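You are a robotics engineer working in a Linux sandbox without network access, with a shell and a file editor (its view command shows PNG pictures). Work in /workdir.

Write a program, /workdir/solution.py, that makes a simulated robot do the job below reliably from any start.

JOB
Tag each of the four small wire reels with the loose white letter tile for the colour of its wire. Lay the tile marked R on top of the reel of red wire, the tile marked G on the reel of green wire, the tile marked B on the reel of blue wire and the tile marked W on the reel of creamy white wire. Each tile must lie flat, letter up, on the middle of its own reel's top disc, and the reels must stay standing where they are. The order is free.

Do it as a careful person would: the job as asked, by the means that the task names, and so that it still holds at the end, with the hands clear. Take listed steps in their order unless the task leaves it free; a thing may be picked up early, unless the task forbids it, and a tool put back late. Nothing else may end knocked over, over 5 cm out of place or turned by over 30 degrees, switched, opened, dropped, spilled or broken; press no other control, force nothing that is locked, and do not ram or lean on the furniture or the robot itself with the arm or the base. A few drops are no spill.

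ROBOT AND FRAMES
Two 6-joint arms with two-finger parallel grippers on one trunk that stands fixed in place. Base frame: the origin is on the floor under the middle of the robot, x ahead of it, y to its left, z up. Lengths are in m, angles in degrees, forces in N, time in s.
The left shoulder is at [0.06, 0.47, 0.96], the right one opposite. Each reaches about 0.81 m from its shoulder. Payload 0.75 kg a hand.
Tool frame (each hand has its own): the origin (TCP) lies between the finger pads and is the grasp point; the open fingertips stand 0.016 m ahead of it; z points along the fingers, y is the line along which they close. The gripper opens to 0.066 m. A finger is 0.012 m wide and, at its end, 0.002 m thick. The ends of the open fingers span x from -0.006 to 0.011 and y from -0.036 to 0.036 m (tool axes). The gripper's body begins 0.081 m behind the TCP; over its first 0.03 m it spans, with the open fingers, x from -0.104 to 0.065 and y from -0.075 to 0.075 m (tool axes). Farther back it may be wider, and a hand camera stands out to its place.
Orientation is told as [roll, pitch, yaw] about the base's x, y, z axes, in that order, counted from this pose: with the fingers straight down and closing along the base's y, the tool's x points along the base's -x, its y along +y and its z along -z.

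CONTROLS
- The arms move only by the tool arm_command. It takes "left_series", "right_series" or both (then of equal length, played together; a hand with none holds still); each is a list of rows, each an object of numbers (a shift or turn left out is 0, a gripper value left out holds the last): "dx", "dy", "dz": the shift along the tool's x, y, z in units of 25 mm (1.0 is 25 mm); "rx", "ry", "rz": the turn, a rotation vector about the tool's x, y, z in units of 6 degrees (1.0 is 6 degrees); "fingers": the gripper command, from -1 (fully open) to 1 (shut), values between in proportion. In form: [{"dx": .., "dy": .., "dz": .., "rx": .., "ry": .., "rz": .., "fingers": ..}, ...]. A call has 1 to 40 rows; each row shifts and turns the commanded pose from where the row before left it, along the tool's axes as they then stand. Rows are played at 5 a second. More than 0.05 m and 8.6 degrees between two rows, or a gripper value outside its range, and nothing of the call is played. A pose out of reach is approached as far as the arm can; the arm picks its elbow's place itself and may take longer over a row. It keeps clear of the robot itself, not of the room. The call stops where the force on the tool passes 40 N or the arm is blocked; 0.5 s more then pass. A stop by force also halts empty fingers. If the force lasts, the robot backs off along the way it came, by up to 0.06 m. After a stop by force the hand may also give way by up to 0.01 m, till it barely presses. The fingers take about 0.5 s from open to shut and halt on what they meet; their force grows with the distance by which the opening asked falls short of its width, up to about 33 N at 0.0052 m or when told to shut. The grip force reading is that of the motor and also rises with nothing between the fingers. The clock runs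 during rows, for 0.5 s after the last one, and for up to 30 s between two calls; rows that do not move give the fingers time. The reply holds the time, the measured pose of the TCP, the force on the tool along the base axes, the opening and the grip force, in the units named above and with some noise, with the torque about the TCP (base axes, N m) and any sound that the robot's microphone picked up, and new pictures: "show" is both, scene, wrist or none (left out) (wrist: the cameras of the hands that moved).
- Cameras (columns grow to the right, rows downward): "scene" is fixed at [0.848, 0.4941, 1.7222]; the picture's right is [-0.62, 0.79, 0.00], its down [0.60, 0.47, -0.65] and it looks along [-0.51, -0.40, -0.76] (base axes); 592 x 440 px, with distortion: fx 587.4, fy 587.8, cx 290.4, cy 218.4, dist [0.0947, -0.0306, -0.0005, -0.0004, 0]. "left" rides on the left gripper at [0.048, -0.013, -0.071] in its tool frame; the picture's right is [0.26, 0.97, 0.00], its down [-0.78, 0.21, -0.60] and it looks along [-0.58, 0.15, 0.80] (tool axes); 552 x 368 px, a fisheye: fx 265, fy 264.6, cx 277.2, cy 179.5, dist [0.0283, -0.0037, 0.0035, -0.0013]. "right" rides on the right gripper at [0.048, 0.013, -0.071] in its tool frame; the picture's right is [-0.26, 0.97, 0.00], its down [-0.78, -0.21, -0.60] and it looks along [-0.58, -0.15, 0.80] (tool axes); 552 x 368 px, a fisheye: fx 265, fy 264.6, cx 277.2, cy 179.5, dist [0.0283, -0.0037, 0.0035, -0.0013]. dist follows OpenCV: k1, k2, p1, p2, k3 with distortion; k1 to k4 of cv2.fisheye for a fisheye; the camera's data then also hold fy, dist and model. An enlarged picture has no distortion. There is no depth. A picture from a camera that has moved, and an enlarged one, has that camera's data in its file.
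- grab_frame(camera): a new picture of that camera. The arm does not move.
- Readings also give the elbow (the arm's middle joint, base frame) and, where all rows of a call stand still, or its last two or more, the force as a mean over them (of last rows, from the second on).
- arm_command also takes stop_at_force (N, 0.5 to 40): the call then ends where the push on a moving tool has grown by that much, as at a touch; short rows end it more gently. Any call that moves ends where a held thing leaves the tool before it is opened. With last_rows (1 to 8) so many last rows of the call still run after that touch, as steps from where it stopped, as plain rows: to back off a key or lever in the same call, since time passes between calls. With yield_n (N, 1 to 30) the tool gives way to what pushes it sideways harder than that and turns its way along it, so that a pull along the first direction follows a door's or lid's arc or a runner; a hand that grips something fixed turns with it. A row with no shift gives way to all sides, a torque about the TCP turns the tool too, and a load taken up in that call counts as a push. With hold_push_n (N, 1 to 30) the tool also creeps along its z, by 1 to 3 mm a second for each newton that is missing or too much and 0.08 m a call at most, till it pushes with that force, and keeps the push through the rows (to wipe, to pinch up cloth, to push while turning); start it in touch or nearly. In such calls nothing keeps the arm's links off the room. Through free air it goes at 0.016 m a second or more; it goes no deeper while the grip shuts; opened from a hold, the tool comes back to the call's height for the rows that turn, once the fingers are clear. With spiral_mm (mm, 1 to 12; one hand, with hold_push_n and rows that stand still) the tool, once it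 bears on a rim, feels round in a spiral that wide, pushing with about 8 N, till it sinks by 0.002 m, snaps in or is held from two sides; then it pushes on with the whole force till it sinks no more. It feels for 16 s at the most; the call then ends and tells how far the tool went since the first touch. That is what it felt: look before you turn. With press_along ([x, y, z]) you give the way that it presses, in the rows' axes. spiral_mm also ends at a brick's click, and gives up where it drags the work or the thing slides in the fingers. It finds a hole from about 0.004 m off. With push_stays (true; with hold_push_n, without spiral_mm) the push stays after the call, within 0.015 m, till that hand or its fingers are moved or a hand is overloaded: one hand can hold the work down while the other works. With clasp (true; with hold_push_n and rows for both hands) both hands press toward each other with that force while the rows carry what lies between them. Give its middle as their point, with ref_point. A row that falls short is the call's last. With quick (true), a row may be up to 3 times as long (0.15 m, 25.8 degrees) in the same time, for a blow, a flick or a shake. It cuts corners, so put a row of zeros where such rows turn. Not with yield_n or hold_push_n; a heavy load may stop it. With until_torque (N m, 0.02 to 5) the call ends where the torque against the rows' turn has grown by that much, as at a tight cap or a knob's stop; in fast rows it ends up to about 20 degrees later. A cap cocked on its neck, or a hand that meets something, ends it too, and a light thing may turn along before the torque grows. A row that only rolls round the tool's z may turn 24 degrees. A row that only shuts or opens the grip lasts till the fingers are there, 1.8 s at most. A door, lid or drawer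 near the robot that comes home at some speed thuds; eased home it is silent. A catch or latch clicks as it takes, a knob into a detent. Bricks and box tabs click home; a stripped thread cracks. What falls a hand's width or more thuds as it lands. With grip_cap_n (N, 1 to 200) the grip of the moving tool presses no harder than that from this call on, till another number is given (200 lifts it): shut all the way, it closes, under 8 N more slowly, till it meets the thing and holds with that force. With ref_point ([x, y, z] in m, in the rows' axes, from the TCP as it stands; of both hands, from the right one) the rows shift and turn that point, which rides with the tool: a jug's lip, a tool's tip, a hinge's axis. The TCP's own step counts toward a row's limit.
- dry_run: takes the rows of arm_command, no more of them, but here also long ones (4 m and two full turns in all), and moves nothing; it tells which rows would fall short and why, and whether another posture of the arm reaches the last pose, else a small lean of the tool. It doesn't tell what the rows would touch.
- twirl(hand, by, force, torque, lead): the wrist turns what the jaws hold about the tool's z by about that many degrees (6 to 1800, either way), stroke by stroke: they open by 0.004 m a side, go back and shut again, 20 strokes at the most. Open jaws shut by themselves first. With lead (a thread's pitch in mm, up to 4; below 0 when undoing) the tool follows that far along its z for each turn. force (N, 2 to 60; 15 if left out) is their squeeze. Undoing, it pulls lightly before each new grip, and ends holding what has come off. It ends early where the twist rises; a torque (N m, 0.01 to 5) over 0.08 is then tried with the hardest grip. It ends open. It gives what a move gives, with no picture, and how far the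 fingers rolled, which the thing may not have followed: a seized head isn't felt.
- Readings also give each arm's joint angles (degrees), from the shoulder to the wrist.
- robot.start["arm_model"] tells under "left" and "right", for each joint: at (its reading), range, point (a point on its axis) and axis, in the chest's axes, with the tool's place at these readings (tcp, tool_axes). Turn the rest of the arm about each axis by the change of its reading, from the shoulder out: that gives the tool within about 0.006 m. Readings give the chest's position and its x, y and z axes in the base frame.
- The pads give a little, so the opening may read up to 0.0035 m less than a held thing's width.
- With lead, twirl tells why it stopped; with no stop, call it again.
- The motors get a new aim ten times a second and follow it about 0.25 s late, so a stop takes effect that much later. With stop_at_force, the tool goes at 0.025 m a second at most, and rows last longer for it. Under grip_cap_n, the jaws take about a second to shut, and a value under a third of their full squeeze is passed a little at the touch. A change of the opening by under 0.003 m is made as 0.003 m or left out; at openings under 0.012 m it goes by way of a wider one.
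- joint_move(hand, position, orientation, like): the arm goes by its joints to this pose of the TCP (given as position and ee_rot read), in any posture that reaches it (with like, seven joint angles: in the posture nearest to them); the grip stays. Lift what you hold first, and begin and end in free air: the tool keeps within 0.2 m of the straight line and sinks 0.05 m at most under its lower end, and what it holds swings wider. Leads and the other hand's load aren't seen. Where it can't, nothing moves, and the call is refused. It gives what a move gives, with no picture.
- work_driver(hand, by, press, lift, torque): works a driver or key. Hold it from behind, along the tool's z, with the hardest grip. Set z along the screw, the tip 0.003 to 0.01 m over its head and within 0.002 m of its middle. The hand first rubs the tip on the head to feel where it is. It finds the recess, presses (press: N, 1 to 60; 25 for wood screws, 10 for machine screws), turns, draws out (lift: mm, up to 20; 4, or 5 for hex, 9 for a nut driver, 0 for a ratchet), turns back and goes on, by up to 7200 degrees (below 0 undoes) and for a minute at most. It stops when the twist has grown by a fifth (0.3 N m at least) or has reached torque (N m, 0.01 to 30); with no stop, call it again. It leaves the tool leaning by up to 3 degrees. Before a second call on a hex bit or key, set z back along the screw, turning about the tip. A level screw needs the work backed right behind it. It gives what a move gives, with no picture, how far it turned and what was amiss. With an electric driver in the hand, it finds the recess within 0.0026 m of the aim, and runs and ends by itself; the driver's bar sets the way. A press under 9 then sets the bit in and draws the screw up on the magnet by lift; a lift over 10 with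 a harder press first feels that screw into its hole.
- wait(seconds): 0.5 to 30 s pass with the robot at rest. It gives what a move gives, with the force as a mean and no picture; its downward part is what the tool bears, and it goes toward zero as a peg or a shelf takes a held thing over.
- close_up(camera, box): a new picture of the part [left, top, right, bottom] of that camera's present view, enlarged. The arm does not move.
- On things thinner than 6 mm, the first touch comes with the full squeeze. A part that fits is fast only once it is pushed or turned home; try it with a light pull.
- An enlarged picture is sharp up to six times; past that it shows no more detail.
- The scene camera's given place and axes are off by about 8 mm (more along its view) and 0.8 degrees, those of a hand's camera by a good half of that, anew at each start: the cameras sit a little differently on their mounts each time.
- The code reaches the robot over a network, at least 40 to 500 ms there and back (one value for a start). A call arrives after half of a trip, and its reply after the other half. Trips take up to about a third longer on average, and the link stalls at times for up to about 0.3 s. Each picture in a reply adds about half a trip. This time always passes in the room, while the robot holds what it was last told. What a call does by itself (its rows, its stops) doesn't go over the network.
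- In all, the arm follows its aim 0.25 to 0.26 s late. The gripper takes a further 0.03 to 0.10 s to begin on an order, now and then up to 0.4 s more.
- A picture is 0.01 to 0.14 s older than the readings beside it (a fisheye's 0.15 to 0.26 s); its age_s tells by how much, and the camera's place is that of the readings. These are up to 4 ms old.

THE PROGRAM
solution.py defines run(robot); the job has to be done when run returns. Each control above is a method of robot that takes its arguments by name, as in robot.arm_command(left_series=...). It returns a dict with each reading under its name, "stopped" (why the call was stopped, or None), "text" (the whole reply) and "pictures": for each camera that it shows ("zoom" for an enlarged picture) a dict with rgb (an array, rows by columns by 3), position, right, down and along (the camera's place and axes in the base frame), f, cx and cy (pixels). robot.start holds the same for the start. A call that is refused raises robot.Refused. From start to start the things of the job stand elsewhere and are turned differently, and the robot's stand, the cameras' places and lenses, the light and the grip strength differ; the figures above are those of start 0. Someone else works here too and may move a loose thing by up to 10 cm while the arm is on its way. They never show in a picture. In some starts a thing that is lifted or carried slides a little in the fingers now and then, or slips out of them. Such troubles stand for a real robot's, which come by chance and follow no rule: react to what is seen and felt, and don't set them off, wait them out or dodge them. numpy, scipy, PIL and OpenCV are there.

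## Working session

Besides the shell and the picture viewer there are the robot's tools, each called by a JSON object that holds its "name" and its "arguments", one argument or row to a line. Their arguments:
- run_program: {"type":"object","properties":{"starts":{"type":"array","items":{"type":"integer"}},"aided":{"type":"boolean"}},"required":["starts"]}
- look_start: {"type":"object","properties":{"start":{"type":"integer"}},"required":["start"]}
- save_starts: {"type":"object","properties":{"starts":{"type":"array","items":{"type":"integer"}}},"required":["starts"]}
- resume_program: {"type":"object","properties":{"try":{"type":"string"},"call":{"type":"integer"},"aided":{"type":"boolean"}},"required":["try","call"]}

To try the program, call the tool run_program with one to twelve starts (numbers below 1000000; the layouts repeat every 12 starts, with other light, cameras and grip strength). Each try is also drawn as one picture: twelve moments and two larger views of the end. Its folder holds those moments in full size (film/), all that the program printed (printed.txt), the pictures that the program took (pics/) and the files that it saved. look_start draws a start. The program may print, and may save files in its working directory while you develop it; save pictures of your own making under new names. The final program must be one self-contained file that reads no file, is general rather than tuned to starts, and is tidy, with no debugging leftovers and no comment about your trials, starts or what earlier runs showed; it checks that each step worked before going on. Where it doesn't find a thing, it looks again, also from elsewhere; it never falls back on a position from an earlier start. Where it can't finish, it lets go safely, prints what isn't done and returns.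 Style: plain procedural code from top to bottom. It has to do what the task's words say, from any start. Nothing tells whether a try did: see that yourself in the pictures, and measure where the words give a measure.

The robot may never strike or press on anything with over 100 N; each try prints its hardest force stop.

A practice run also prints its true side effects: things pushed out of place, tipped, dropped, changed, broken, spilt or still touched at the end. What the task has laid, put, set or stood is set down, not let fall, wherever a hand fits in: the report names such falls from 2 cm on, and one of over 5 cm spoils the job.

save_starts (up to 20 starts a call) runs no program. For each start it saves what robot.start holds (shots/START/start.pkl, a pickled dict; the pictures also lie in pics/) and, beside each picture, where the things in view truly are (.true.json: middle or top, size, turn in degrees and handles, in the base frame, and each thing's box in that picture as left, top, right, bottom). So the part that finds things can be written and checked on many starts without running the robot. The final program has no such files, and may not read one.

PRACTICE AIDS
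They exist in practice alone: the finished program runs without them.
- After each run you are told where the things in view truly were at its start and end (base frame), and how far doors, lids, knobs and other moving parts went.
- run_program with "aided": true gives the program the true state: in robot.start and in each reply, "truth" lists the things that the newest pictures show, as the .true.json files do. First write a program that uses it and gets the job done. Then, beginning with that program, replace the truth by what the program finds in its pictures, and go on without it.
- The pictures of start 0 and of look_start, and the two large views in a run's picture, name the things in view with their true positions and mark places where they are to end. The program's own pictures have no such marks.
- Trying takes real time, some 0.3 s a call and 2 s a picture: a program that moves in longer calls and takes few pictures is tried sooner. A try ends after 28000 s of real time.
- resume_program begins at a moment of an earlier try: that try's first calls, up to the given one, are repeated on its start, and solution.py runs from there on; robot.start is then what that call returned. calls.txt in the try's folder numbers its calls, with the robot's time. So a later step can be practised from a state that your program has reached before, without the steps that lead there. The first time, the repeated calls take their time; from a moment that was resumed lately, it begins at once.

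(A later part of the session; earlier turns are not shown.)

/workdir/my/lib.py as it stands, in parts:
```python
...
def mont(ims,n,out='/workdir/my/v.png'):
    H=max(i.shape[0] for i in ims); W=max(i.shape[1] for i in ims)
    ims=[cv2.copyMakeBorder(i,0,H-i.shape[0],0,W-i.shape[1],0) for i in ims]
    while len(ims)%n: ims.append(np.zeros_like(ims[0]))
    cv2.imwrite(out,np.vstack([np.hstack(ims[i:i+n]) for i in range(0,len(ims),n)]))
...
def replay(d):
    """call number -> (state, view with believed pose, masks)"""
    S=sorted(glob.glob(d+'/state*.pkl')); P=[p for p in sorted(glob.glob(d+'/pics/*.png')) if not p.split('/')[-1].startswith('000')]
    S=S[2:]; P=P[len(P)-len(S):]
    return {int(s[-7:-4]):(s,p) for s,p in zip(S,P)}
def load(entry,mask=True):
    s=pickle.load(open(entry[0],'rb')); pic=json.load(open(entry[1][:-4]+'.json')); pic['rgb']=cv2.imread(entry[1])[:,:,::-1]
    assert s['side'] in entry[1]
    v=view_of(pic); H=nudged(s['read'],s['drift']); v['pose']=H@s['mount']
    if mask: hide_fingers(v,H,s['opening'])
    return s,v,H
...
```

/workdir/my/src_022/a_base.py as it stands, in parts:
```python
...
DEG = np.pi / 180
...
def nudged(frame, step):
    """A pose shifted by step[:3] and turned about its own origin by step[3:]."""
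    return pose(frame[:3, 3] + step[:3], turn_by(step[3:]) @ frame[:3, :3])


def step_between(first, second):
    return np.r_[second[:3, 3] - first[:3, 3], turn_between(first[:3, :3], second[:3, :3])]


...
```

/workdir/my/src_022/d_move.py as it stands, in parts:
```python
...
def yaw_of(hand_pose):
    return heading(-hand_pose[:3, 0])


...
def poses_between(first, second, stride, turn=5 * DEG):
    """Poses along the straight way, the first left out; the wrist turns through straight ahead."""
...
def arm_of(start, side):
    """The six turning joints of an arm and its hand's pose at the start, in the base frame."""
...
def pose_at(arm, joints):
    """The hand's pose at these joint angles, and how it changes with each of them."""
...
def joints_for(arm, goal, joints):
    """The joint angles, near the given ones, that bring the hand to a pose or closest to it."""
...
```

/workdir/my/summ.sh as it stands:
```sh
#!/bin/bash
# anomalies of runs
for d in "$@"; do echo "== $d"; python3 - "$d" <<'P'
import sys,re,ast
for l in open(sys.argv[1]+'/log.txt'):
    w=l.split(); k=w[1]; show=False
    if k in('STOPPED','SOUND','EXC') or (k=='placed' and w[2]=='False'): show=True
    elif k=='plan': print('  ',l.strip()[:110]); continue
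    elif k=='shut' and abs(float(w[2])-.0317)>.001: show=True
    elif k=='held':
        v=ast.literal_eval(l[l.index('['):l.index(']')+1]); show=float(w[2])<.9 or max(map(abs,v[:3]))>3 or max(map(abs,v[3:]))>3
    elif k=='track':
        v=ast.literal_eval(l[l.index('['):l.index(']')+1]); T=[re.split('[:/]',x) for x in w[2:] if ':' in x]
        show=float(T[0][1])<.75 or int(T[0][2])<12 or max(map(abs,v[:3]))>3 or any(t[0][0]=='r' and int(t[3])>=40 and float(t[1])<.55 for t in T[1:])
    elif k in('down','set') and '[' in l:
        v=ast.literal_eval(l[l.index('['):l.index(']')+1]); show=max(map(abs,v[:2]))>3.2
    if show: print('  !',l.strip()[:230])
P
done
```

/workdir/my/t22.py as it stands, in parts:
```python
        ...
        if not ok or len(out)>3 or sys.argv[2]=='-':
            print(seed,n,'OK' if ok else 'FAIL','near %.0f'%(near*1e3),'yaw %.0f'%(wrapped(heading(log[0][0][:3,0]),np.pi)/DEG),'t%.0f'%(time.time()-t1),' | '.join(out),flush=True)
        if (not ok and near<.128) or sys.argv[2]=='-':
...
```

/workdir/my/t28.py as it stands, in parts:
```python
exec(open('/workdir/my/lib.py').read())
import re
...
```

```bash
cd /workdir; grep MAP runs/022_start132/log.txt | cut -c1-230; awk '{n=substr($1,2)+0} n>=58 && n<=90' runs/022_start132/log.txt | grep -v MAP | cut -c1-190; cat my/mp.py
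```

```text
#20 MAP tB(0.378,0.069,0) tW(0.391,0.187,-136) tG(0.378,0.014,0) tR(0.384,-0.115,-0) rW(0.377,0.284) rB(0.413,0.124) rG(0.396,-0.042) rR(0.385,-0.199) edge 0.338 box -0.278
#55 MAP tR(0.384,-0.116,1) tG(0.378,0.014,0) tB(0.413,0.125,1^) tW(0.391,0.188,-136) rR(0.385,-0.199) rG(0.396,-0.042) rW(0.377,0.284) rB(0.413,0.124) edge 0.338 box -0.278
#89 MAP tG(0.378,0.014,0) tB(0.413,0.125,1^) tW(0.391,0.188,-136) tR(0.385,-0.201,-2^) rW(0.377,0.284) rB(0.413,0.124) rG(0.396,-0.043) rR(0.383,-0.199) edge 0.338 box -0.278
#117 MAP tG(0.378,0.014,0) tB(0.413,0.125,1^) tR(0.385,-0.201,-2^) tW(0.372,0.209,-136) rG(0.396,-0.043) rR(0.383,-0.199) rB(0.413,0.124) rW(0.377,0.285) edge 0.338 box -0.278
#151 MAP tG(0.378,0.014,0) tR(0.385,-0.201,-2^) tB(0.413,0.125,1^) tW(0.377,0.285,-151^) rG(0.396,-0.043) rR(0.383,-0.199) rB(0.413,0.125) rW(0.377,0.284) edge 0.338 box -0.278
#185 MAP tR(0.385,-0.201,-2^) tB(0.413,0.125,1^) tW(0.377,0.285,-151^) tG(0.397,-0.044,-0^) rR(0.383,-0.199) rW(0.377,0.284) rG(0.395,-0.043) rB(0.412,0.124) edge 0.338 box -0.278
#193 MAP tB(0.413,0.125,1^) tW(0.377,0.285,-151^) tG(0.397,-0.044,-0^) tR(0.384,-0.195,-2^) rG(0.395,-0.043) rW(0.377,0.284) rB(0.412,0.124) rR(0.383,-0.193) edge 0.338 box -0.278
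#58 look right rR:0.94/25 rG:1.00/16 tG:1.00/29 tR:1.00/35 [8.4, -12.0, -2.0, -0.8, 2.9, -3.5] [-2.3, 0.2, -0.2, 3.7, 1.3, -1.8]
#58 plan R right 3.689 (3.965 0.1601 18 0.044 None)
#61 track tR:1.00/35/96 tG:1.00/20/72 rG:1.00/28/64 rR:0.96/32/71 [-1.0, 1.3, 0.0, 0.1, 0.2, -0.1]
#61 down 0.052 [-1.1, 0.2, 52.7, -0.1, 0.4, -0.2] [-6.2, -8.5, 4.9]
#63 track tR:1.00/35/96 tG:1.00/15/62 rG:1.00/17/49 rR:0.98/21/57 [0.2, 0.2, -0.2, 0.0, -0.1, -0.0]
#63 down 0.035 [0.8, 0.8, 34.9, 0.1, -0.0, -0.2] [0.6, 2.9, 5.7]
#65 track tR:1.00/35/96 tG:1.00/5/42 rG:0.93/10/30 rR:0.98/12/42 [0.0, 0.1, 0.2, 0.1, -0.3, 0.1]
#65 down 0.02 [0.0, -1.0, 19.3, -0.4, -0.1, 0.3] [-1.3, -0.4, 6.1]
#67 track tR:1.00/35/96 tG:1.00/2/31 rG:1.00/7/25 rR:0.96/8/27 [0.3, 0.1, -0.3, 0.0, -0.3, -0.0]
#67 down 0.01 [0.3, -0.1, 9.0, 0.2, -0.3, -0.1] [-6.1, -10.0, 5.2]
#69 track tR:1.00/35/96 tG:1.00/1/26 rG:1.00/5/22 rR:0.96/7/26 [0.5, 0.0, -0.3, -0.0, 0.1, 0.0]
#69 down 0.004 [0.7, 1.2, 4.7, 0.1, -0.2, -0.1] [-6.9, -9.6, 5.9]
#71 track tR:1.00/35/96 tG:1.00/0/18 rG:1.00/3/18 rR:0.96/7/25 [-0.4, 0.0, 0.6, -0.1, 0.0, -0.1]
#71 down -0.0025 [0.8, 1.0, -0.4, 0.1, -0.2, -0.1] [-4.6, -6.3, 8.4]
#72 shut 0.0312
#72 shut 0.0312
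#72 shut 0.0312
#76 held 1 0 0 [-0.9, -0.2, 0.6, -0.0, 0.0, -0.6] 0.1757
#76 look right rR:0.96/33 rG:0.99/31 tG:1.00/18 [6.9, -11.4, -1.1, -0.8, 3.1, -3.6] [-2.1, 0.1, -0.4, 4.0, 1.7, -1.8]
#81 held 1 0 0 [-0.2, 0.0, 0.1, -0.1, 0.1, -0.1] 0.4419
#81 track rR:1.00/32/70 [1.5, 0.4, -1.4, -0.1, -0.3, 0.1]
#83 held 1 0 0 [0.0, -0.0, 0.0, 0.0, 0.0, -0.0] 0.2477
#83 track rR:1.00/33/72 [-0.1, -0.4, -0.2, 0.1, 0.1, -0.1]
#83 set [1.2, -0.4, 7.0, 0.4, 0.0, -0.4] [-0.0189, -0.0002, 0.0069]
#84 set down [-0.1, -1.4, 0.2, -0.4, 0.1, 0.1] [0.9, 0.9, 6.1]
#84 placed True 0.0312
#89 look right rG:0.98/47 rR:0.88/41 tR^:1.00/35 [6.5, -16.8, -3.9, 0.0, 3.1, -3.4] [-3.1, -0.2, 0.6, 3.8, 0.4, -2.2]
import sys, cv2, numpy as np
# mp.py ncols scale dir names...
n=int(sys.argv[1]); sc=float(sys.argv[2]); d=sys.argv[3]; ims=[]
for a in sys.argv[4:]:
    im=cv2.imread(f'{d}/{a}.png'); im=cv2.resize(im,(int(552*sc),int(368*sc)),interpolation=cv2.INTER_AREA); cv2.putText(im,a,(5,15),0,0.5,(0,255,255),1); ims.append(im)
while len(ims)%n: ims.append(ims[0]*0)
cv2.imwrite('/workdir/my/v.png',np.vstack([np.hstack(ims[i:i+n]) for i in range(0,len(ims),n)]))
```

```bash
cd /workdir; cat > my/mc.py <<'E'
exec(open('/workdir/my/lib.py').read())
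# mc.py ncols scale dir calls...
R=replay(sys.argv[3]); ims=[]
for c in map(int,sys.argv[4:]):
    c=min(R,key=lambda k:abs(k-c)); im=cv2.imread(R[c][1]); im=(255*(im/255)**.75).astype('u1'); s=float(sys.argv[2])
    im=cv2.resize(im,None,fx=s,fy=s,interpolation=cv2.INTER_AREA); cv2.putText(im,str(c),(4,16),0,.55,(0,255,255),2); ims.append(im)
mont(ims,int(sys.argv[1]))
E
python3 my/mc.py 3 0.8 runs/022_start136 81 84 87
```

```text
(no output)
```

View /workdir/my/v.png

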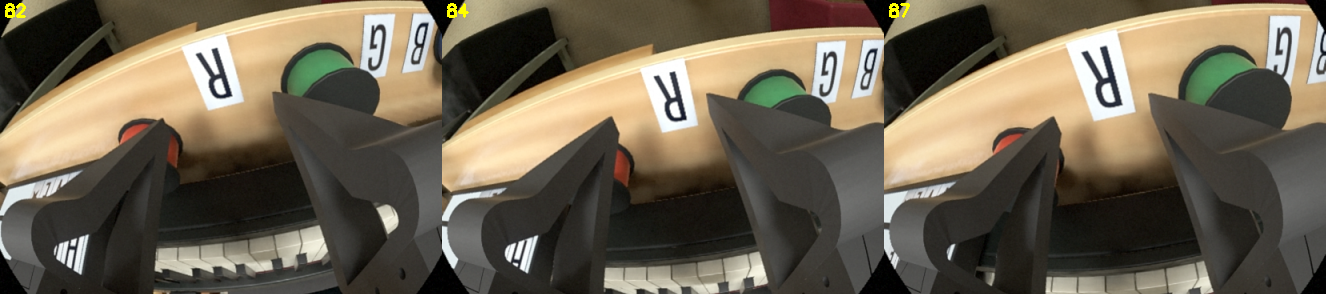

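```bash
cd /workdir; awk '{n=substr($1,2)+0} n>=57 && n<=87' runs/022_start136/log.txt | grep -E "track|look|slid" | cut -c1-150; ls runs/022_start136 | grep -v state; cat my/t21.py | head -30; grep -h "set down" runs/01[3-6]*/log.txt runs/022*/log.txt | python3 -c "
import sys,ast,numpy as np
z=[ast.literal_eval(l[l.index('['):l.index(']')+1])[2] for l in sys.stdin]
print(len(z),np.percentile(z,[0,2,5,10,25,50,75,90,100]))"
```

```text
#57 look right rG:1.00/25 rR:0.77/22 tR:1.00/35 tG:1.00/26 tB:1.00/18 [-4.2, 1.2, -1.1, 3.0, 0.7, 1.4] [0.0, -0.9, 1.1, 1.6, -2.5, -1.7]
#61 track tR:1.00/33/94 rG:0.99/41/94 rR:0.98/21/57 [-0.1, 0.3, 0.4, 0.1, -0.1, 0.1]
#63 track tR:1.00/23/81 rG:0.99/39/87 rR:0.06/0/33 [-0.3, -0.2, -0.8, 0.3, -0.1, -0.0]
#65 track tR:1.00/17/72 rG:0.97/37/78 rR:0.04/0/28 [0.1, 0.2, 0.3, -0.1, 0.1, -0.0]
#67 track tR:1.00/17/67 rG:0.87/18/55 rR:0.04/0/24 [-0.1, 0.4, -0.2, -0.2, 0.1, -0.0]
#69 track tR:1.00/17/60 rG:0.98/17/50 rR:0.11/0/18 [-0.1, 0.2, 0.1, 0.1, -0.2, 0.0]
#71 track tR:1.00/17/56 rG:0.95/14/44 rR:0.12/0/16 [-0.2, -0.2, 0.2, -0.1, -0.0, 0.0]
#74 slid [1.5, 0.4, -0.5, 0.3, -0.1, -0.2] [9.1, 12.4, -2.9]
#82 look right rG:1.00/26 tR:1.00/35 tG:1.00/25 tB:1.00/18 [-3.8, 1.0, -0.7, 3.1, 0.5, 1.4] [0.0, -0.9, 1.2, 1.5, -2.6, -1.7]
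#84 look right rG:1.00/11 tR:1.00/35 tG:1.00/18 [-3.1, 0.9, -1.3, 3.3, -0.1, 1.3] [0.1, -0.9, 1.3, 1.3, -2.9, -1.5]
#87 track tR:1.00/35/96 rR:0.10/1/61 rG:1.00/21/56 [-0.0, 0.5, 0.8, -0.1, 0.2, 0.0]
calls.txt
film
film.png
log.txt
pics
printed.txt
solution.py
import re,glob,sys,numpy as np
n=0
for d in sorted(glob.glob('runs/0*')):
    try: L=open(d+'/log.txt').read().split('\n')
    except: continue
    if not any(' MAP ' in l for l in L): continue
    n+=1
    prev=None; acted=set(); slip=0
    for l in L:
        w=l.split()
        if len(w)<2: continue
        if w[1]=='plan': cur=w[2]; sl='None)' not in l and 'None' not in l
        if w[1]=='slid' or (w[1]=='shut' and float(w[2])>.02): acted.add('t'+cur)
        if w[1]=='STOPPED' and 'left the tool' in l:
            m=re.search(r'\((left|right) hand',l).group(1); p=re.search(m+r'_position: (\[[^\]]*\])',l)
            print('   slip',d,w[0],p and p.group(1))
        if w[1]=='MAP':
            M={a:(float(x),float(y)) for a,q,x,y in re.findall(r'([tr][RGBW])(\??)\(([-\d.]+),([-\d.]+)',l) if not q}
            e=float(w[w.index('edge')+1]) if 'edge' in w else 0
            if prev:
                for k in M:
                    if k in prev and k not in acted:
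                        v=np.subtract(M[k],prev[k])
                        if np.linalg.norm(v)>.012: print('MOVE',d,w[0],k,np.round(v*1000),round(np.linalg.norm(v)*1000),'depth %.0f->%.0f'%((prev[k][0]-e)*1000,(M[k][0]-e)*1000))
            prev={**(prev or {}),**M}; acted=set(k for k in acted if k not in M)
print(n)
208 [-0.5   -0.1    0.335  0.77   1.5    2.3    2.9    3.5    5.   ]
```

```bash
cd /workdir; for s in 138 139 140; do echo == $s; grep -E "set down|plan|STOPPED" runs/022_start$s/log.txt | cut -c1-110; grep MAP runs/022_start$s/log.txt | python3 -c "
import sys,re
for l in sys.stdin: print(l.split()[0],sorted(re.findall(r'r[RG]\??\([^)]*\)',l)))"; done; my/summ.sh runs/022_start{121,123,133,135,137} | cut -c1-170
```

```text
== 138
#22 plan B left 0.3331 (0.3303 0.6455 6 0.044 None)
#49 set down [1.4, -0.9, 4.2, -0.3, -0.2, -0.0] [2.6, -2.4, 5.2]
#50 set down [-0.7, 1.9, 1.6, 0.3, -0.1, 0.0] [3.7, -1.3, 4.2]
#57 plan W left 0.4772 (0.4778 10.33 12 0.044 None)
#84 set down [-0.1, -0.2, 3.2, 0.0, 0.3, -0.2] [-9.8, 2.7, 5.9]
#92 plan R right 1.788 (1.608 0.8706 12 0.04 None)
#119 set down [0.1, -1.7, 1.8, -0.2, 0.3, -0.0] [-9.1, -9.5, 4.4]
#127 plan G left 7.053 (8.439 -90 12 0 [0.0, 36.0, 0.0, 0.0, 0.0, 0.0])
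#129 plan G left 8.439 (8.38 -90 12 0 [0.0, 36.0, 0.0, 0.0, 0.0, 0.0])
#157 plan G left 0.4686 (0.43 3.913 -0 0.044 None)
#183 set down [-1.9, -0.9, 2.4, -0.0, -0.0, 0.2] [-1.9, 2.5, 2.5]
#20 ['rG(0.343,0.011)', 'rR(0.346,-0.160)']
#55 ['rG(0.343,0.011)', 'rR(0.346,-0.160)']
#89 ['rG(0.343,0.011)', 'rR(0.346,-0.160)']
#124 ['rG(0.343,0.011)', 'rR(0.345,-0.161)']
#127 ['rG(0.320,0.014)', 'rR(0.345,-0.161)']
#155 ['rG(0.320,0.012)', 'rR(0.345,-0.161)']
#188 ['rG(0.320,0.013)', 'rR(0.322,-0.157)']
#192 ['rG(0.320,0.013)', 'rR(0.322,-0.157)']
== 139
#22 plan B left 3.431 (3.328 -0.4503 6 0.044 None)
#43 plan R right 5.786 (5.702 1.991 6 0.044 None)
#70 set down [-1.2, -1.8, 1.3, -0.5, 0.3, -0.2] [-5.2, -5.6, 4.7]
#78 plan W left 5.933 (5.991 9.833 12 0.044 None)
#106 set down [1.4, -0.5, 2.8, -0.3, -0.1, 0.2] [-6.2, 3.5, 3.1]
#113 plan B left 14.91 (14.68 -0 20 0 [-50.0, 0.0, 0.0, 0.0, 0.0, 0.0])
#142 plan B left 7.891 (7.917 -22.5 12 0 [-11.1, -4.6, 0.0, 0.0, 0.0, 0.0])
#168 plan B left 4.036 (4.283 -1.918 6 0.04 None)
#194 set down [1.1, -0.2, 3.5, -0.1, -0.2, 0.0] [-4.9, 5.1, 6.0]
#202 plan G left 9.384 (9.245 -90 12 0 [0.0, 36.0, 0.0, 0.0, 0.0, 0.0])
#231 plan G left 1.317 (1.5 -0.2961 12 0.044 None)
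#258 set down [-0.6, 0.3, 3.0, 0.1, 0.1, 0.0] [1.9, -2.6, 3.5]
#20 ['rG(0.328,-0.041)', 'rR(0.344,-0.230)']
#40 ['rG(0.328,-0.041)', 'rR(0.344,-0.230)']
#75 ['rG(0.328,-0.041)', 'rR(0.343,-0.231)']
#111 ['rG(0.328,-0.041)', 'rR(0.343,-0.231)']
#140 ['rG(0.328,-0.041)', 'rR(0.343,-0.231)']
#166 ['rG(0.328,-0.041)', 'rR(0.343,-0.231)']
#200 ['rG(0.328,-0.041)', 'rR(0.343,-0.231)']
#229 ['rG(0.328,-0.045)', 'rR(0.343,-0.231)']
#263 ['rG(0.328,-0.044)', 'rR(0.343,-0.231)']
#268 ['rG(0.328,-0.044)', 'rR(0.343,-0.231)']
== 140
#22 plan B left 2.361 (2.361 -0.01124 18 0.044 None)
#39 STOPPED stopped in row 3 (left hand): the held thing left the tool; the commanded pose is now the measured
#48 plan B left 1.915 (1.911 -1.238 6 0.044 None)
#73 set down [0.3, -0.1, 2.7, 0.0, -0.0, 0.1] [-12.0, 12.7, 1.6]
#80 plan W left 4.908 (4.721 25.63 18 0.04 None)
#108 set down [-0.7, 0.3, 2.3, 0.2, 0.1, 0.2] [-7.4, 4.9, 7.0]
#116 plan R right 7.853 (7.804 -0 12 0 [-33.3, -13.8, 0.0, 0.0, 0.0, 0.0])
#148 plan R right 4.038 (3.597 76.26 6 0.044 None)
#172 STOPPED stopped in row 4 (right hand): the held thing left the tool; the commanded pose is now the measur
#180 plan R right 0.2927 (0.2934 5.833 6 0.044 None)
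#202 set down [-1.0, -1.4, 1.1, -0.2, 0.3, 0.1] [-5.7, -4.1, 6.0]
#210 plan G left 8.442 (8.443 -45 20 0 [0.0, 36.0, 0.0, 0.0, 0.0, 0.0])
#239 plan G right 3.06 (2.099 2.579 12 0.044 None)
#266 set down [1.3, 0.6, 2.4, 0.1, 0.2, -0.0] [-9.6, -17.1, 2.8]
#20 ['rG(0.393,-0.042)', 'rR(0.384,-0.226)']
#46 ['rG(0.393,-0.042)', 'rR(0.384,-0.226)']
#78 ['rG(0.393,-0.042)', 'rR(0.384,-0.226)']
#113 ['rG(0.393,-0.042)', 'rR(0.384,-0.226)']
#146 ['rG(0.393,-0.042)', 'rR(0.384,-0.226)']
#178 ['rG(0.393,-0.042)', 'rR(0.384,-0.227)']
#207 ['rG(0.393,-0.042)', 'rR(0.384,-0.227)']
#236 ['rG(0.393,-0.042)', 'rR(0.384,-0.227)']
#271 ['rG(0.393,-0.042)', 'rR(0.384,-0.227)']
#277 ['rG(0.393,-0.042)', 'rR(0.384,-0.227)']
== runs/022_start121
   #22 plan G left 0.3393 (0.3399 0.1077 6 0.044 None)
   #56 plan W left 0.9897 (0.9861 -50.08 6 0.044 None)
  ! #74 STOPPED stopped in row 2 (left hand): the held thing left the tool; the commanded pose is now the measured one | clock: 166.9 left_position: [0.3209, 0.2351, 0.79
  ! #74 placed False 0.0118
   #83 plan R right 2.178 (2.36 0.1679 6 0.044 None)
  ! #100 STOPPED stopped in row 1 (right hand): the held thing left the tool; the commanded pose is now the measured one | clock: 219.7 left_position: [0.2584, 0.3924, 0.
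  ! #100 placed False 0.013
   #110 plan W left 2.444 (2.445 -49.21 6 0.044 None)
   #148 plan R right 2.972 (2.841 -3.965 6 0.044 None)
   #183 plan B left 11.72 (11.66 45 4 0 [19.1, -46.2, 0.0, 0.0, 0.0, 0.0])
   #213 plan B left 4.17 (4.175 -77.37 6 0.044 None)
  ! #237 STOPPED stopped in row 8 (left hand): the held thing left the tool; the commanded pose is now the measured one | clock: 488.2 left_position: [0.3771, 0.1712, 0.7
  ! #237 placed False 0.0162
   #245 plan B left 0.02963 (0.02959 -2.406 6 0.044 None)
== runs/022_start123
   #22 plan R right 3.424 (3.633 -9.862 12 0.04 None)
   #57 plan B left 5.821 (6.041 -0 12 0 [9.2, -22.2, 0.0, 0.0, 0.0, 0.0])
   #84 plan B left 0.5397 (0.5882 -0.8194 12 0.044 None)
   #117 plan W left 5.889 (5.897 -0 12 0 [-25.5, 25.5, 0.0, 0.0, 0.0, 0.0])
   #146 plan W left 0.4388 (0.4386 40.03 6 0.044 None)
  ! #167 STOPPED stopped in row 3 (left hand): the held thing left the tool; the commanded pose is now the measured one | clock: 337.1 left_position: [0.3817, 0.2632, 0.7
  ! #167 placed False 0.0084
   #175 plan W left 7.057 (7.188 22.5 12 0 [-13.8, -33.3, 0.0, 0.0, 0.0, 0.0])
   #177 plan W left 7.188 (7.186 22.5 12 0 [-13.8, -33.3, 0.0, 0.0, 0.0, 0.0])
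   #205 plan W left 0.2926 (0.2927 -5.3 6 0.044 None)
   #240 plan G right 9.311 (9.316 -0 12 0 [8.5, 8.5, 0.0, 0.0, 0.0, 0.0])
   #267 plan G right 4.628 (4.63 -89.06 -0 0.044 None)
  ! #291 track rG:0.98/17/49 [-3.4, -2.7, 0.4, 0.1, 0.2, -0.3]
== runs/022_start133
   #22 plan G left 0.3398 (0.3412 1.428 6 0.044 None)
  ! #46 track rG:0.28/6/65 tR:0.48/0/42 [2.9, -1.9, -1.1, -0.8, -0.1, 0.2]
   #59 plan W left 1.696 (6.403 -49.21 12 0.044 None)
   #62 plan R right 2.511 (2.444 1.105 6 0.044 None)
   #97 plan W left 6.403 (6.506 -49.27 12 0.044 None)
  ! #124 track rW:0.11/2/64 [2.1, -0.8, 1.6, -0.1, -0.4, -0.1]
  ! #125 placed False 0.0313
   #144 plan W left 7.593 (7.524 -49.49 18 0.044 None)
  ! #153 down 0.01 [3.6, 3.3, 10.3, 0.9, -0.6, 0.3] [-7.1, 7.7, 7.1]
  ! #155 down 0.004 [2.0, 3.3, 4.0, 1.2, -0.0, 0.7] [-2.5, 5.5, 6.8]
  ! #157 down -0.0025 [2.9, 4.1, -0.1, 1.5, -0.2, 0.2] [0.5, 5.4, 10.4]
  ! #172 track rW:0.08/1/63 [-0.4, -2.5, -0.6, -0.3, 0.1, -0.3]
   #186 plan B left 13.3 (11.27 -45 4 0 [13.8, -33.3, 0.0, 0.0, 0.0, 0.0])
  ! #190 track tB:0.99/30/86 rB:0.93/36/84 [0.7, 5.9, 1.3, 0.5, -0.6, 0.1]
  ! #190 down 0.052 [1.0, 5.4, 55.2, 0.5, -0.8, -0.1] [1.1, -2.7, 5.9]
   #214 plan B left 5.42 (5.622 -76.33 -0 0.044 None)
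  ! #219 down 0.035 [1.7, -3.4, 37.7, -0.5, -0.7, -0.0] [-1.1, 2.7, 3.6]
  ! #239 track rB:0.69/6/36 [-6.9, -1.3, 0.9, 0.2, 0.7, -0.0]
== runs/022_start135
   #22 plan R right 3.371 (3.914 -9.814 18 0.04 None)
   #58 plan W left 5.901 (5.903 -0 12 0 [-25.5, 25.5, 0.0, 0.0, 0.0, 0.0])
   #86 plan W left 0.4627 (0.4682 41.46 6 0.044 None)
  ! #101 STOPPED stopped in row 5 (left hand): the held thing left the tool; the commanded pose is now the measured one | clock: 220.8 left_position: [0.3705, 0.2272, 0.7
  ! #101 placed False 0
   #111 plan W left 1.972 (1.972 41.66 6 0.044 None)
   #145 plan B left 5.898 (6.212 -0 12 0 [9.2, -22.2, 0.0, 0.0, 0.0, 0.0])
   #172 plan B left 0.735 (0.7249 -0.1727 12 0.044 None)
  ! #196 track rB:0.93/10/44 [-0.7, 0.5, 0.7, -0.1, -0.1, 0.1]
  ! #198 track rB:0.93/10/42 [-0.1, 0.2, -0.2, -0.1, -0.1, 0.0]
   #209 plan G right 9.336 (9.26 -0 12 0 [8.5, 8.5, 0.0, 0.0, 0.0, 0.0])
   #235 plan G right 4.583 (4.673 -88.32 -0 0.044 None)
== runs/022_start137
   #22 plan B left 0.2779 (0.278 -0.7515 6 0.044 None)
  ! #29 track tB:0.19/5/96 tG:1.00/18/57 rG:0.00/0/6 rB:0.77/8/48 [3.2, 3.2, -0.0, -0.2, 0.7, 0.5]
  ! #29 placed False 0.044
   #39 plan R right 0.3178 (0.3203 -0.6973 6 0.044 None)
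   #74 plan W left 0.6631 (0.6626 -29.37 6 0.044 None)
  ! #81 track tW:1.00/35/96 rB:0.50/2/40 rW:0.91/10/45 [0.0, 0.3, -0.3, -0.0, 0.1, 0.0]
  ! #83 track tW:1.00/35/96 rB:0.49/2/43 rW:0.97/8/33 [0.1, 0.0, 0.4, -0.1, 0.0, -0.1]
  ! #85 track tW:1.00/35/96 rB:0.48/2/42 rW:0.96/7/28 [0.2, 0.1, -0.0, -0.2, 0.0, -0.1]
   #110 plan G left 0.8189 (0.8134 -0.7962 12 0.044 None)
   #145 plan B left 7.069 (7.065 -0 20 0 [-46.2, -19.1, 0.0, 0.0, 0.0, 0.0])
   #175 plan B left 0.4756 (0.4741 -2.539 12 0.044 None)
  ! #190 STOPPED stopped in row 5 (left hand): the held thing left the tool; the commanded pose is now the measured one | clock: 383.9 left_position: [0.3955, 0.0845, 0.7
  ! #190 placed False 0.0164
   #200 plan B left 1.968 (1.972 -2.311 12 0.044 None)
  ! #218 STOPPED stopped in row 1 (left hand): the held thing left the tool; the commanded pose is now the measured one | clock: 429.5 left_position: [0.3955, 0.0844, 0.7
  ! #218 placed False 0
   #226 plan B left 3.117 (3.116 -2.047 12 0.044 None)
```

```bash
cd /workdir; awk '{n=substr($1,2)+0} (n>=92 && n<=94) || (n>=118 && n<=135) || (n>=155&&n<=157) || n>=184' runs/022_start138/log.txt | grep -v shut | cut -c1-250; head -12 runs/022_start138/log.txt | cut -c1-200; echo; awk '{n=substr($1,2)+0} (n>=113 && n<=126) || (n>=160&&n<=180)|| (n>=40&&n<=52)' runs/022_start133/log.txt | grep -v -E "shut|held" | cut -c1-200
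```

```text
#92 look right tR:1.00/35 tG:1.00/18 rG:1.00/10 [-1.6, -1.4, -4.5, -1.3, -2.9, 4.8] [1.4, 0.4, 0.6, -3.8, -0.9, -0.8]
#92 plan R right 1.788 (1.608 0.8706 12 0.04 None)
#118 held 1 0 0 [-0.0, -0.0, 0.0, -0.0, 0.0, 0.0] 0.3281
#118 track rR:0.97/27/65 [-0.1, -0.2, -0.1, 0.1, -0.0, -0.0]
#118 set [-1.0, -1.1, 6.3, 0.0, 0.0, 0.2] [-0.0064, 0.0, 0.0012]
#119 set down [0.1, -1.7, 1.8, -0.2, 0.3, -0.0] [-9.1, -9.5, 4.4]
#119 placed True 0.0314
#124 look right rG:0.99/34 rR:0.85/41 tR^:1.00/35 [-0.6, -0.8, -3.5, -1.9, -2.0, 4.6] [1.4, 0.5, 0.2, -3.2, -0.2, -1.2]
#124 MAP tG(0.321,0.061,2) tB(0.368,0.175,-179^) tW(0.356,0.368,-170^) tR(0.346,-0.162,0^) rB(0.369,0.174) rW(0.355,0.367) rG(0.343,0.011) rR(0.345,-0.161) edge 0.282 box -0.238
#127 look left rG:0.94/21 rB:0.85/46 tB^:1.00/36 tG:1.00/28 [-27.0, -1.1, -2.3, 1.5, -2.1, 1.6] [3.6, 1.0, -0.9, -2.1, 1.4, 5.5]
#127 plan G left 7.053 (8.439 -90 12 0 [0.0, 36.0, 0.0, 0.0, 0.0, 0.0])
#127 MAP tG(0.298,0.064,2) tB(0.345,0.179,0^) tW(0.356,0.368,-170^) tR(0.346,-0.162,0^) rB(0.345,0.176) rW(0.355,0.367) rG(0.320,0.014) rR(0.345,-0.161) edge 0.282 box -0.238
#129 look left rG:0.99/54 tG:1.00/28 tB^:1.00/14 [-28.0, 6.7, -4.1, 0.9, -1.6, 1.0] [3.2, -0.1, 1.2, -2.9, -0.5, 5.3]
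#129 plan G left 8.439 (8.38 -90 12 0 [0.0, 36.0, 0.0, 0.0, 0.0, 0.0])
#133 track tG:1.00/36/96 tB:0.00/0/0 rB:0.00/0/0 rG:1.00/17/36 [1.9, -0.5, 0.3, -0.3, 0.1, 0.1]
#133 down 0.052 [0.5, -1.0, 53.0, -0.3, 0.1, -0.2] [1.8, -3.5, 4.3]
#135 track tG:1.00/36/96 tB:0.00/0/0 rB:0.00/0/1 rG:1.00/9/27 [0.1, 0.0, -0.2, -0.3, 0.1, -0.1]
#135 down 0.035 [1.2, -0.6, 35.4, -0.6, 0.0, -0.0] [2.4, -1.8, 4.7]
#155 look left rG:0.99/54 tG:1.00/34 tB^:1.00/30 rB:0.67/14 [-28.4, 7.1, -4.1, 1.1, -1.7, 0.7] [3.4, -0.2, 1.3, -2.9, -0.6, 5.2]
#155 MAP tW(0.356,0.368,-170^) tR(0.346,-0.162,0^) tG(0.298,0.101,4) tB(0.345,0.179,1^) rB(0.345,0.176) rW(0.355,0.367) rR(0.345,-0.161) rG(0.320,0.012) edge 0.282 box -0.238
#157 look left rG:0.98/17 tG:1.00/35 [-29.4, 2.5, -2.9, 1.2, -2.6, 0.8] [3.9, 0.3, 0.5, -2.5, 0.1, 5.4]
#157 plan G left 0.4686 (0.43 3.913 -0 0.044 None)
#188 look left rG:0.90/45 rB:0.97/26 rR:0.87/44 tR^:1.00/34 tG^:1.00/35 tNone^:1.00/18 tNone^:0.96/15 [-28.2, 3.2, -3.5, 1.2, -2.5, 1.7] [3.2, 0.3, 0.4, -2.3, 0.3, 4.8]
#188 MAP tW(0.356,0.368,-170^) tR(0.323,-0.159,0^) tB(0.345,0.179,1^) tG(0.319,0.012,4^) rB(0.345,0.176) rW(0.355,0.367) rR(0.322,-0.157) rG(0.320,0.013) edge 0.282 box -0.238
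#190 look left rW:0.90/45 rB:0.97/37 tW^:1.00/35 tB^:1.00/18 [-9.3, 2.5, -2.0, 1.8, -1.2, 0.8] [3.5, 1.1, -0.4, -3.0, 0.2, 5.4]
#192 look left rG:0.90/46 rR:0.99/35 tG^:1.00/35 tNone^:1.00/18 [-28.0, 3.3, -3.9, 1.0, -2.7, 1.6] [3.5, 0.5, 0.2, -2.2, 0.2, 5.0]
#192 MAP tW(0.356,0.368,-170^) tR(0.323,-0.159,0^) tB(0.368,0.174,1^) tG(0.319,0.012,4^) rB(0.369,0.173) rW(0.355,0.367) rR(0.322,-0.157) rG(0.320,0.013) edge 0.282 box -0.238
#11 mount left [-0.2, -0.9, -4.5, -0.0, 0.1, -0.2]
#11 look left rW:0.79/37 tNone:0.81/17 tNone:0.82/18 tNone:0.81/17 tNone:0.80/17 tNone:1.00/34 tNone:0.81/17 tNone:0.76/9 tNone:0.81/17 tNone:0.87/18 [-2.3, 1.8, 5.0, 1.1, 1.4, -0.0] [0.0, 0.2, -0.8, 
#11 look left rW:0.86/41 rG:0.94/35 rB:0.93/34 tB:1.00/36 tG:1.00/36 tW:1.00/35 tNone:0.81/17 tNone:0.76/13 tNone:0.81/17 tNone:0.79/17 [-1.8, -2.9, -1.0, 1.6, 1.0, -0.0] [0.7, 1.1, -0.8, -0.6, 1.3, 0
#11 look left rW:0.97/54 rB:0.88/42 rG:0.98/11 tB:1.00/35 tW:1.00/36 tNone:0.81/17 tNone:0.81/17 tG:1.00/17 tNone:0.71/17 tNone:1.00/18 [-4.2, -6.9, -0.6, 1.8, -1.5, 1.8] [1.7, 0.9, -0.9, -1.9, 0.5, 3
#11 look left rG:0.92/47 rB:0.92/48 rR:0.96/40 rW:0.97/54 tB:1.00/35 tG:1.00/35 tR:1.00/36 tW:1.00/36 [-2.6, -2.2, -2.0, 1.7, -2.8, 2.9] [1.4, 0.7, -0.5, -2.8, -0.1, 4.7]
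#20 mount right [-7.7, 0.5, -2.2, 0.0, -0.1, 0.2]
#20 look right rG:0.98/53 rR:1.00/40 tR:1.00/35 tNone:0.81/20 tNone:0.76/18 tNone:0.79/11 tNone:1.00/16 [4.5, -6.4, -4.7, -1.9, -3.3, 5.4] [1.0, 0.0, 0.8, -3.8, -0.3, -3.1]
#20 look right rR:0.93/47 rG:0.95/32 tR:1.00/35 tB:1.00/18 tG:1.00/21 [4.6, -2.9, -3.5, -2.3, -2.3, 4.8] [0.9, 0.5, -0.1, -3.3, 0.1, -2.6]
#20 look right rR:0.96/51 tNone:0.81/17 tNone:0.72/17 [10.7, -2.9, -0.2, -2.5, -0.4, 4.7] [-0.0, 1.4, -1.5, -2.2, 1.7, -3.3]
#20 look right rR:0.94/34 tR:1.00/25 [1.0, -4.3, -1.7, -2.3, -1.4, 4.2] [1.3, 0.2, 0.1, -3.0, 0.1, -1.3]
#20 MAP tB(0.321,0.116,1) tG(0.322,0.061,2) tW(0.339,0.263,-170) tR(0.329,-0.069,1) rB(0.369,0.173) rW(0.355,0.368) rG(0.343,0.011) rR(0.346,-0.160) edge 0.282 box -0.238
#22 look left rG:1.00/14 rB:0.70/11 tB:1.00/35 tR:1.00/11 tG:1.00/17 tW:1.00/18 [-6.5, -1.3, -2.1, 0.8, -2.3, 0.6] [2.5, 2.2, -2.6, -3.2, 1.5, 4.6]

#41 look left tB:1.00/35 tR:1.00/17 tW:1.00/35 [-6.1, 0.6, -0.4, 1.0, -0.0, 0.8] [2.2, 4.1, -6.1, -1.7, 4.8, 3.7]
#46 track rG:0.28/6/65 tR:0.48/0/42 [2.9, -1.9, -1.1, -0.8, -0.1, 0.2]
#47 look left rG:0.91/29 rB:0.96/28 tNone:1.00/17 tR:1.00/17 [-3.6, 2.0, -0.9, 1.5, -0.6, 1.4] [1.9, 4.8, -7.7, -2.3, 5.4, 3.6]
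#49 track rG:0.97/28/66 tR:1.00/17/46 [-1.1, 1.2, -0.4, -0.1, 0.1, 0.2]
#51 track rG:0.97/27/66 tR:1.00/17/47 [0.3, -0.1, 0.2, -0.1, -0.1, -0.0]
#51 set [-0.3, -0.9, 6.3, -0.3, -0.1, 0.2] [-0.0042, -0.0001, -0.0001]
#52 set down [-0.5, 0.3, 2.5, 0.1, 0.0, -0.3] [-13.7, 22.9, 1.9]
#52 placed True 0.0313
#116 look left rW:0.97/22 rB:0.90/19 [16.7, -7.9, -1.9, 1.1, 0.3, -0.2] [1.4, 5.1, -6.9, -4.4, 3.5, 5.0]
#124 track rW:0.11/2/64 [2.1, -0.8, 1.6, -0.1, -0.4, -0.1]
#125 look left  [25.3, 0.3, -0.1, 1.4, 0.0, 0.3] [1.4, 5.1, -6.9, -4.4, 3.5, 5.0]
#125 placed False 0.0313
#164 look left rW:0.95/10 [15.7, -9.3, -3.2, 1.2, 0.5, -0.4] [0.8, 5.4, -6.2, -5.1, 2.1, 5.1]
#172 track rW:0.08/1/63 [-0.4, -2.5, -0.6, -0.3, 0.1, -0.3]
#173 look left rW:0.97/17 [15.3, -8.9, -2.4, 0.6, 0.8, -0.3] [2.7, 5.6, -5.2, -3.2, 1.3, 5.0]
#176 track rW:1.00/29/65 [-1.2, -0.2, -0.5, 0.5, -0.1, -0.1]
#178 track rW:1.00/29/65 [0.3, -0.1, 0.6, 0.2, -0.2, -0.1]
#178 set [-0.6, -0.0, 6.0, 0.0, 0.0, 0.3] [-0.0199, -0.0001, 0.0066]
#179 set down [-0.2, -0.1, 2.9, 0.1, 0.1, 0.1] [-10.5, 3.0, 7.0]
#179 placed True 0.0313
```

```bash
cd /workdir; cat my/t17.py | head -40; ls my; cat runs/022_start138/calls.txt | head -5; python3 -c "
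import pickle; s=pickle.load(open('shots/0/start.pkl','rb')); print(s.keys()); print(s['arm_model']['left'])"
```

```text
import sys; sys.path.insert(0,'/workdir/my')
from lib import *
ims=[]
_wm=well_matched
def well_matched(t,p=9): return t['match']>(.6 if t['kind']=='tile' else .3) and t['pinned']>=5
import lib; lib.well_matched=well_matched
for a in sys.argv[2:]:
    if a.startswith('runs'): R=replay(a); d=a; continue
    s,v,H=load(R[int(a)]); p0=v['pose'].copy(); T=find_things(v,.02,[])
    print(d,a,(step_between(p0,v['pose'])*[1e3,1e3,1e3,57,57,57]).round(1),[(t['kind'][0],t['name'],round(t['match'],2),int(t['pinned']),t['shown'],t['pose'][:2,3].round(3).tolist()) for t in T])
    v['hidden']*=0; hide_fingers(v,H,s['opening'])
    im=draw(v,T,0.65); cv2.putText(im,d.split('start')[-1]+' #'+a,(5,15),0,0.5,(0,255,255),1); ims.append(im)
mont(ims,int(sys.argv[1]))
build.sh
c.py
c1.pkl
c2.pkl
dbg.py
dev.py
e1.py
e2.py
e3.py
e4.py
e5.py
e6.py
fits.pkl
fm.py
g.py
letters.pkl
lib.py
m_left.png
m_right.png
m_scene.png
mc.py
mont.py
mp.py
o1.txt
o2.txt
only.sh
pics.py
show.py
sol_013.py
src_014
src_016
src_022
src_v1
sub.py
summ.sh
surveys.pkl
t1.py
t10.py
t11.py
t12.py
t13.py
t14.py
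t15.py
t16.py
t17.py
t18.py
t19.py
t2.py
t20.py
t21.py
t22.py
t23.py
t24.py
t25.py
t26.py
t27.py
t28.py
t3.py
t4.py
t5.py
t6.py
t7.py
t8.py
t9.py
tmp
tmp_sol.py
tr.py
v.png
v1.png
v2.png
x1.py
x2.py
x3.py
x4.py
1 4.5 s arm_command
2 10.1 s arm_command
3 12.3 s arm_command
4 13.2 s arm_command
5 15.8 s arm_command
dict_keys(['stopped', 'text', 'clock', 'left_position', 'left_ee_rot', 'left_force', 'left_torque', 'left_gripper_width', 'left_grip_force', 'left_joint angles', 'left_elbow', 'right_position', 'right_ee_rot', 'right_force', 'right_torque', 'right_gripper_width', 'right_grip_force', 'right_joint angles', 'right_elbow', 'chest position', 'chest axes', 'pictures', 'arm_model'])
{'at': [42.19, 17.08, 0.0, 92.95, -0.02, 70.49, 42.17], 'range': [[-175.0, 175.0], [-104.0, 70.0], [0.0, 0.0], [2.0, 178.0], [-175.0, 175.0], [-105.0, 126.0], [-175.0, 175.0]], 'point': [[0.06, 0.47, -0.048], [0.06, 0.47, 0.0], [0.06, 0.47, 0.0], [0.1675, 0.3726, 0.2693], [0.3067, 0.2464, 0.2008], [0.3763, 0.1833, 0.1665], [0.3756, 0.184, 0.0618]], 'axis': [[0.0, 0.0, -1.0], [0.6716, 0.7409, 0.0], [0.0, 0.0, 0.0], [0.6716, 0.7409, 0.0], [-0.6961, 0.631, 0.3424], [0.6717, 0.7408, 0.0004], [0.0064, -0.0064, 1.0]], 'slides': [False, False, False, False, False, False, False], 'tcp': [0.3751, 0.1846, -0.0332], 'tool_axes': [[-1.0, -0.0003, 0.0056], [-0.0003, 1.0, 0.0064], [-0.0057, 0.0064, -1.0]]}
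```

```bash
cd /workdir; cat > my/t29.py <<'E'
exec(open('/workdir/my/lib.py').read())
import re,ast
st=pickle.load(open('shots/0/start.pkl','rb')); ARM={s:arm_of(st,s) for s in('left','right')}
U=np.array([1e-3]*3+[DEG]*3); data={}
for d in sorted(glob.glob('runs/01[346]_*')+glob.glob('runs/02[2-9]_*')):
    try: L=open(d+'/log.txt').read().split('\n')
    except: continue
    J={s:ARM[s]['angles'].copy() for s in ARM}; rows=[]
    for l in L:
        w=l.split()
        if len(w)<3 or w[1] not in('look','track'): continue
        c=int(w[0][1:])
        if c<=21: continue
        try: s=pickle.load(open(d+'/state%03d.pkl'%c,'rb'))
        except: continue
        v=np.array(ast.literal_eval(l[l.index('['):l.index(']')+1]))*U
        T=[re.split('[:/]',x) for x in w[2:] if ':' in x]
        if w[1]=='look':
            if not T: continue
            after=v; n=sum('None' not in t[0] for t in T)
        else:
            if float(T[0][1])<.7 or int(T[0][2])<4: continue
            after=step_between(s['read'],nudged(nudged(s['read'],s['drift']),v)); n=0
        side=s['side']; j=J[side]
        for P in poses_between(pose_at(ARM[side],j)[0],s['read'],.05,20*DEG): j=joints_for(ARM[side],P,j)
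        J[side]=j
        rows.append(dict(c=c,kind=w[1],side=side,read=s['read'],j=j,before=s['drift'],after=after,n=n))
    data[d]=rows
pickle.dump(data,open('my/drift.pkl','wb'))
for kind in('look','track'):
    E=np.array([(r['after']-r['before'])/U for R in data.values() for r in R if r['kind']==kind])
    print(kind,len(E),'xy',np.percentile(np.hypot(E[:,0],E[:,1]),[50,75,90,97,99,100]).round(1),'z',np.percentile(abs(E[:,2]),[50,90,99,100]).round(1),'rot',np.percentile(np.linalg.norm(E[:,3:],axis=1),[50,90,99,100]).round(1))
for d,R in data.items():
    for r in R:
        e=(r['after']-r['before'])/U
        if np.hypot(*e[:2])>12 or abs(r['after'][:2]).max()>.022 and r['kind']=='look' and r['n']>2 and 0: print(d[5:],r['c'],r['side'],r['n'],(r['before']/U).round(0),e.round(0),'yaw %.0f'%(yaw_of(r['read'])/DEG))
E
python3 my/t29.py
```

```text
look 1239 xy [ 1.5  2.7  4.3  5.8  7.4 15.3] z [ 0.8  2.6  6.2 17.4] rot [0.5 1.  1.8 5.4]
track 2107 xy [0.3 0.5 1.  2.3 3.6 7. ] z [0.2 0.7 1.6 3.7] rot [0.2 0.5 0.9 1.7]
022_start133 173 left 1 [26. -0. -0.  2. -1.  0.] [-11.  -9.  -2.  -1.   1.  -1.] yaw -5
022_start133 249 left 3 [-0.  6.  5.  1.  1.  1.] [-13.  -6.  -6.   1.   0.  -0.] yaw -1
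022_start133 251 left 6 [-23.  -2.  -7.   2.  -0.   1.] [15.  4.  6. -1.  0. -0.] yaw -1
```

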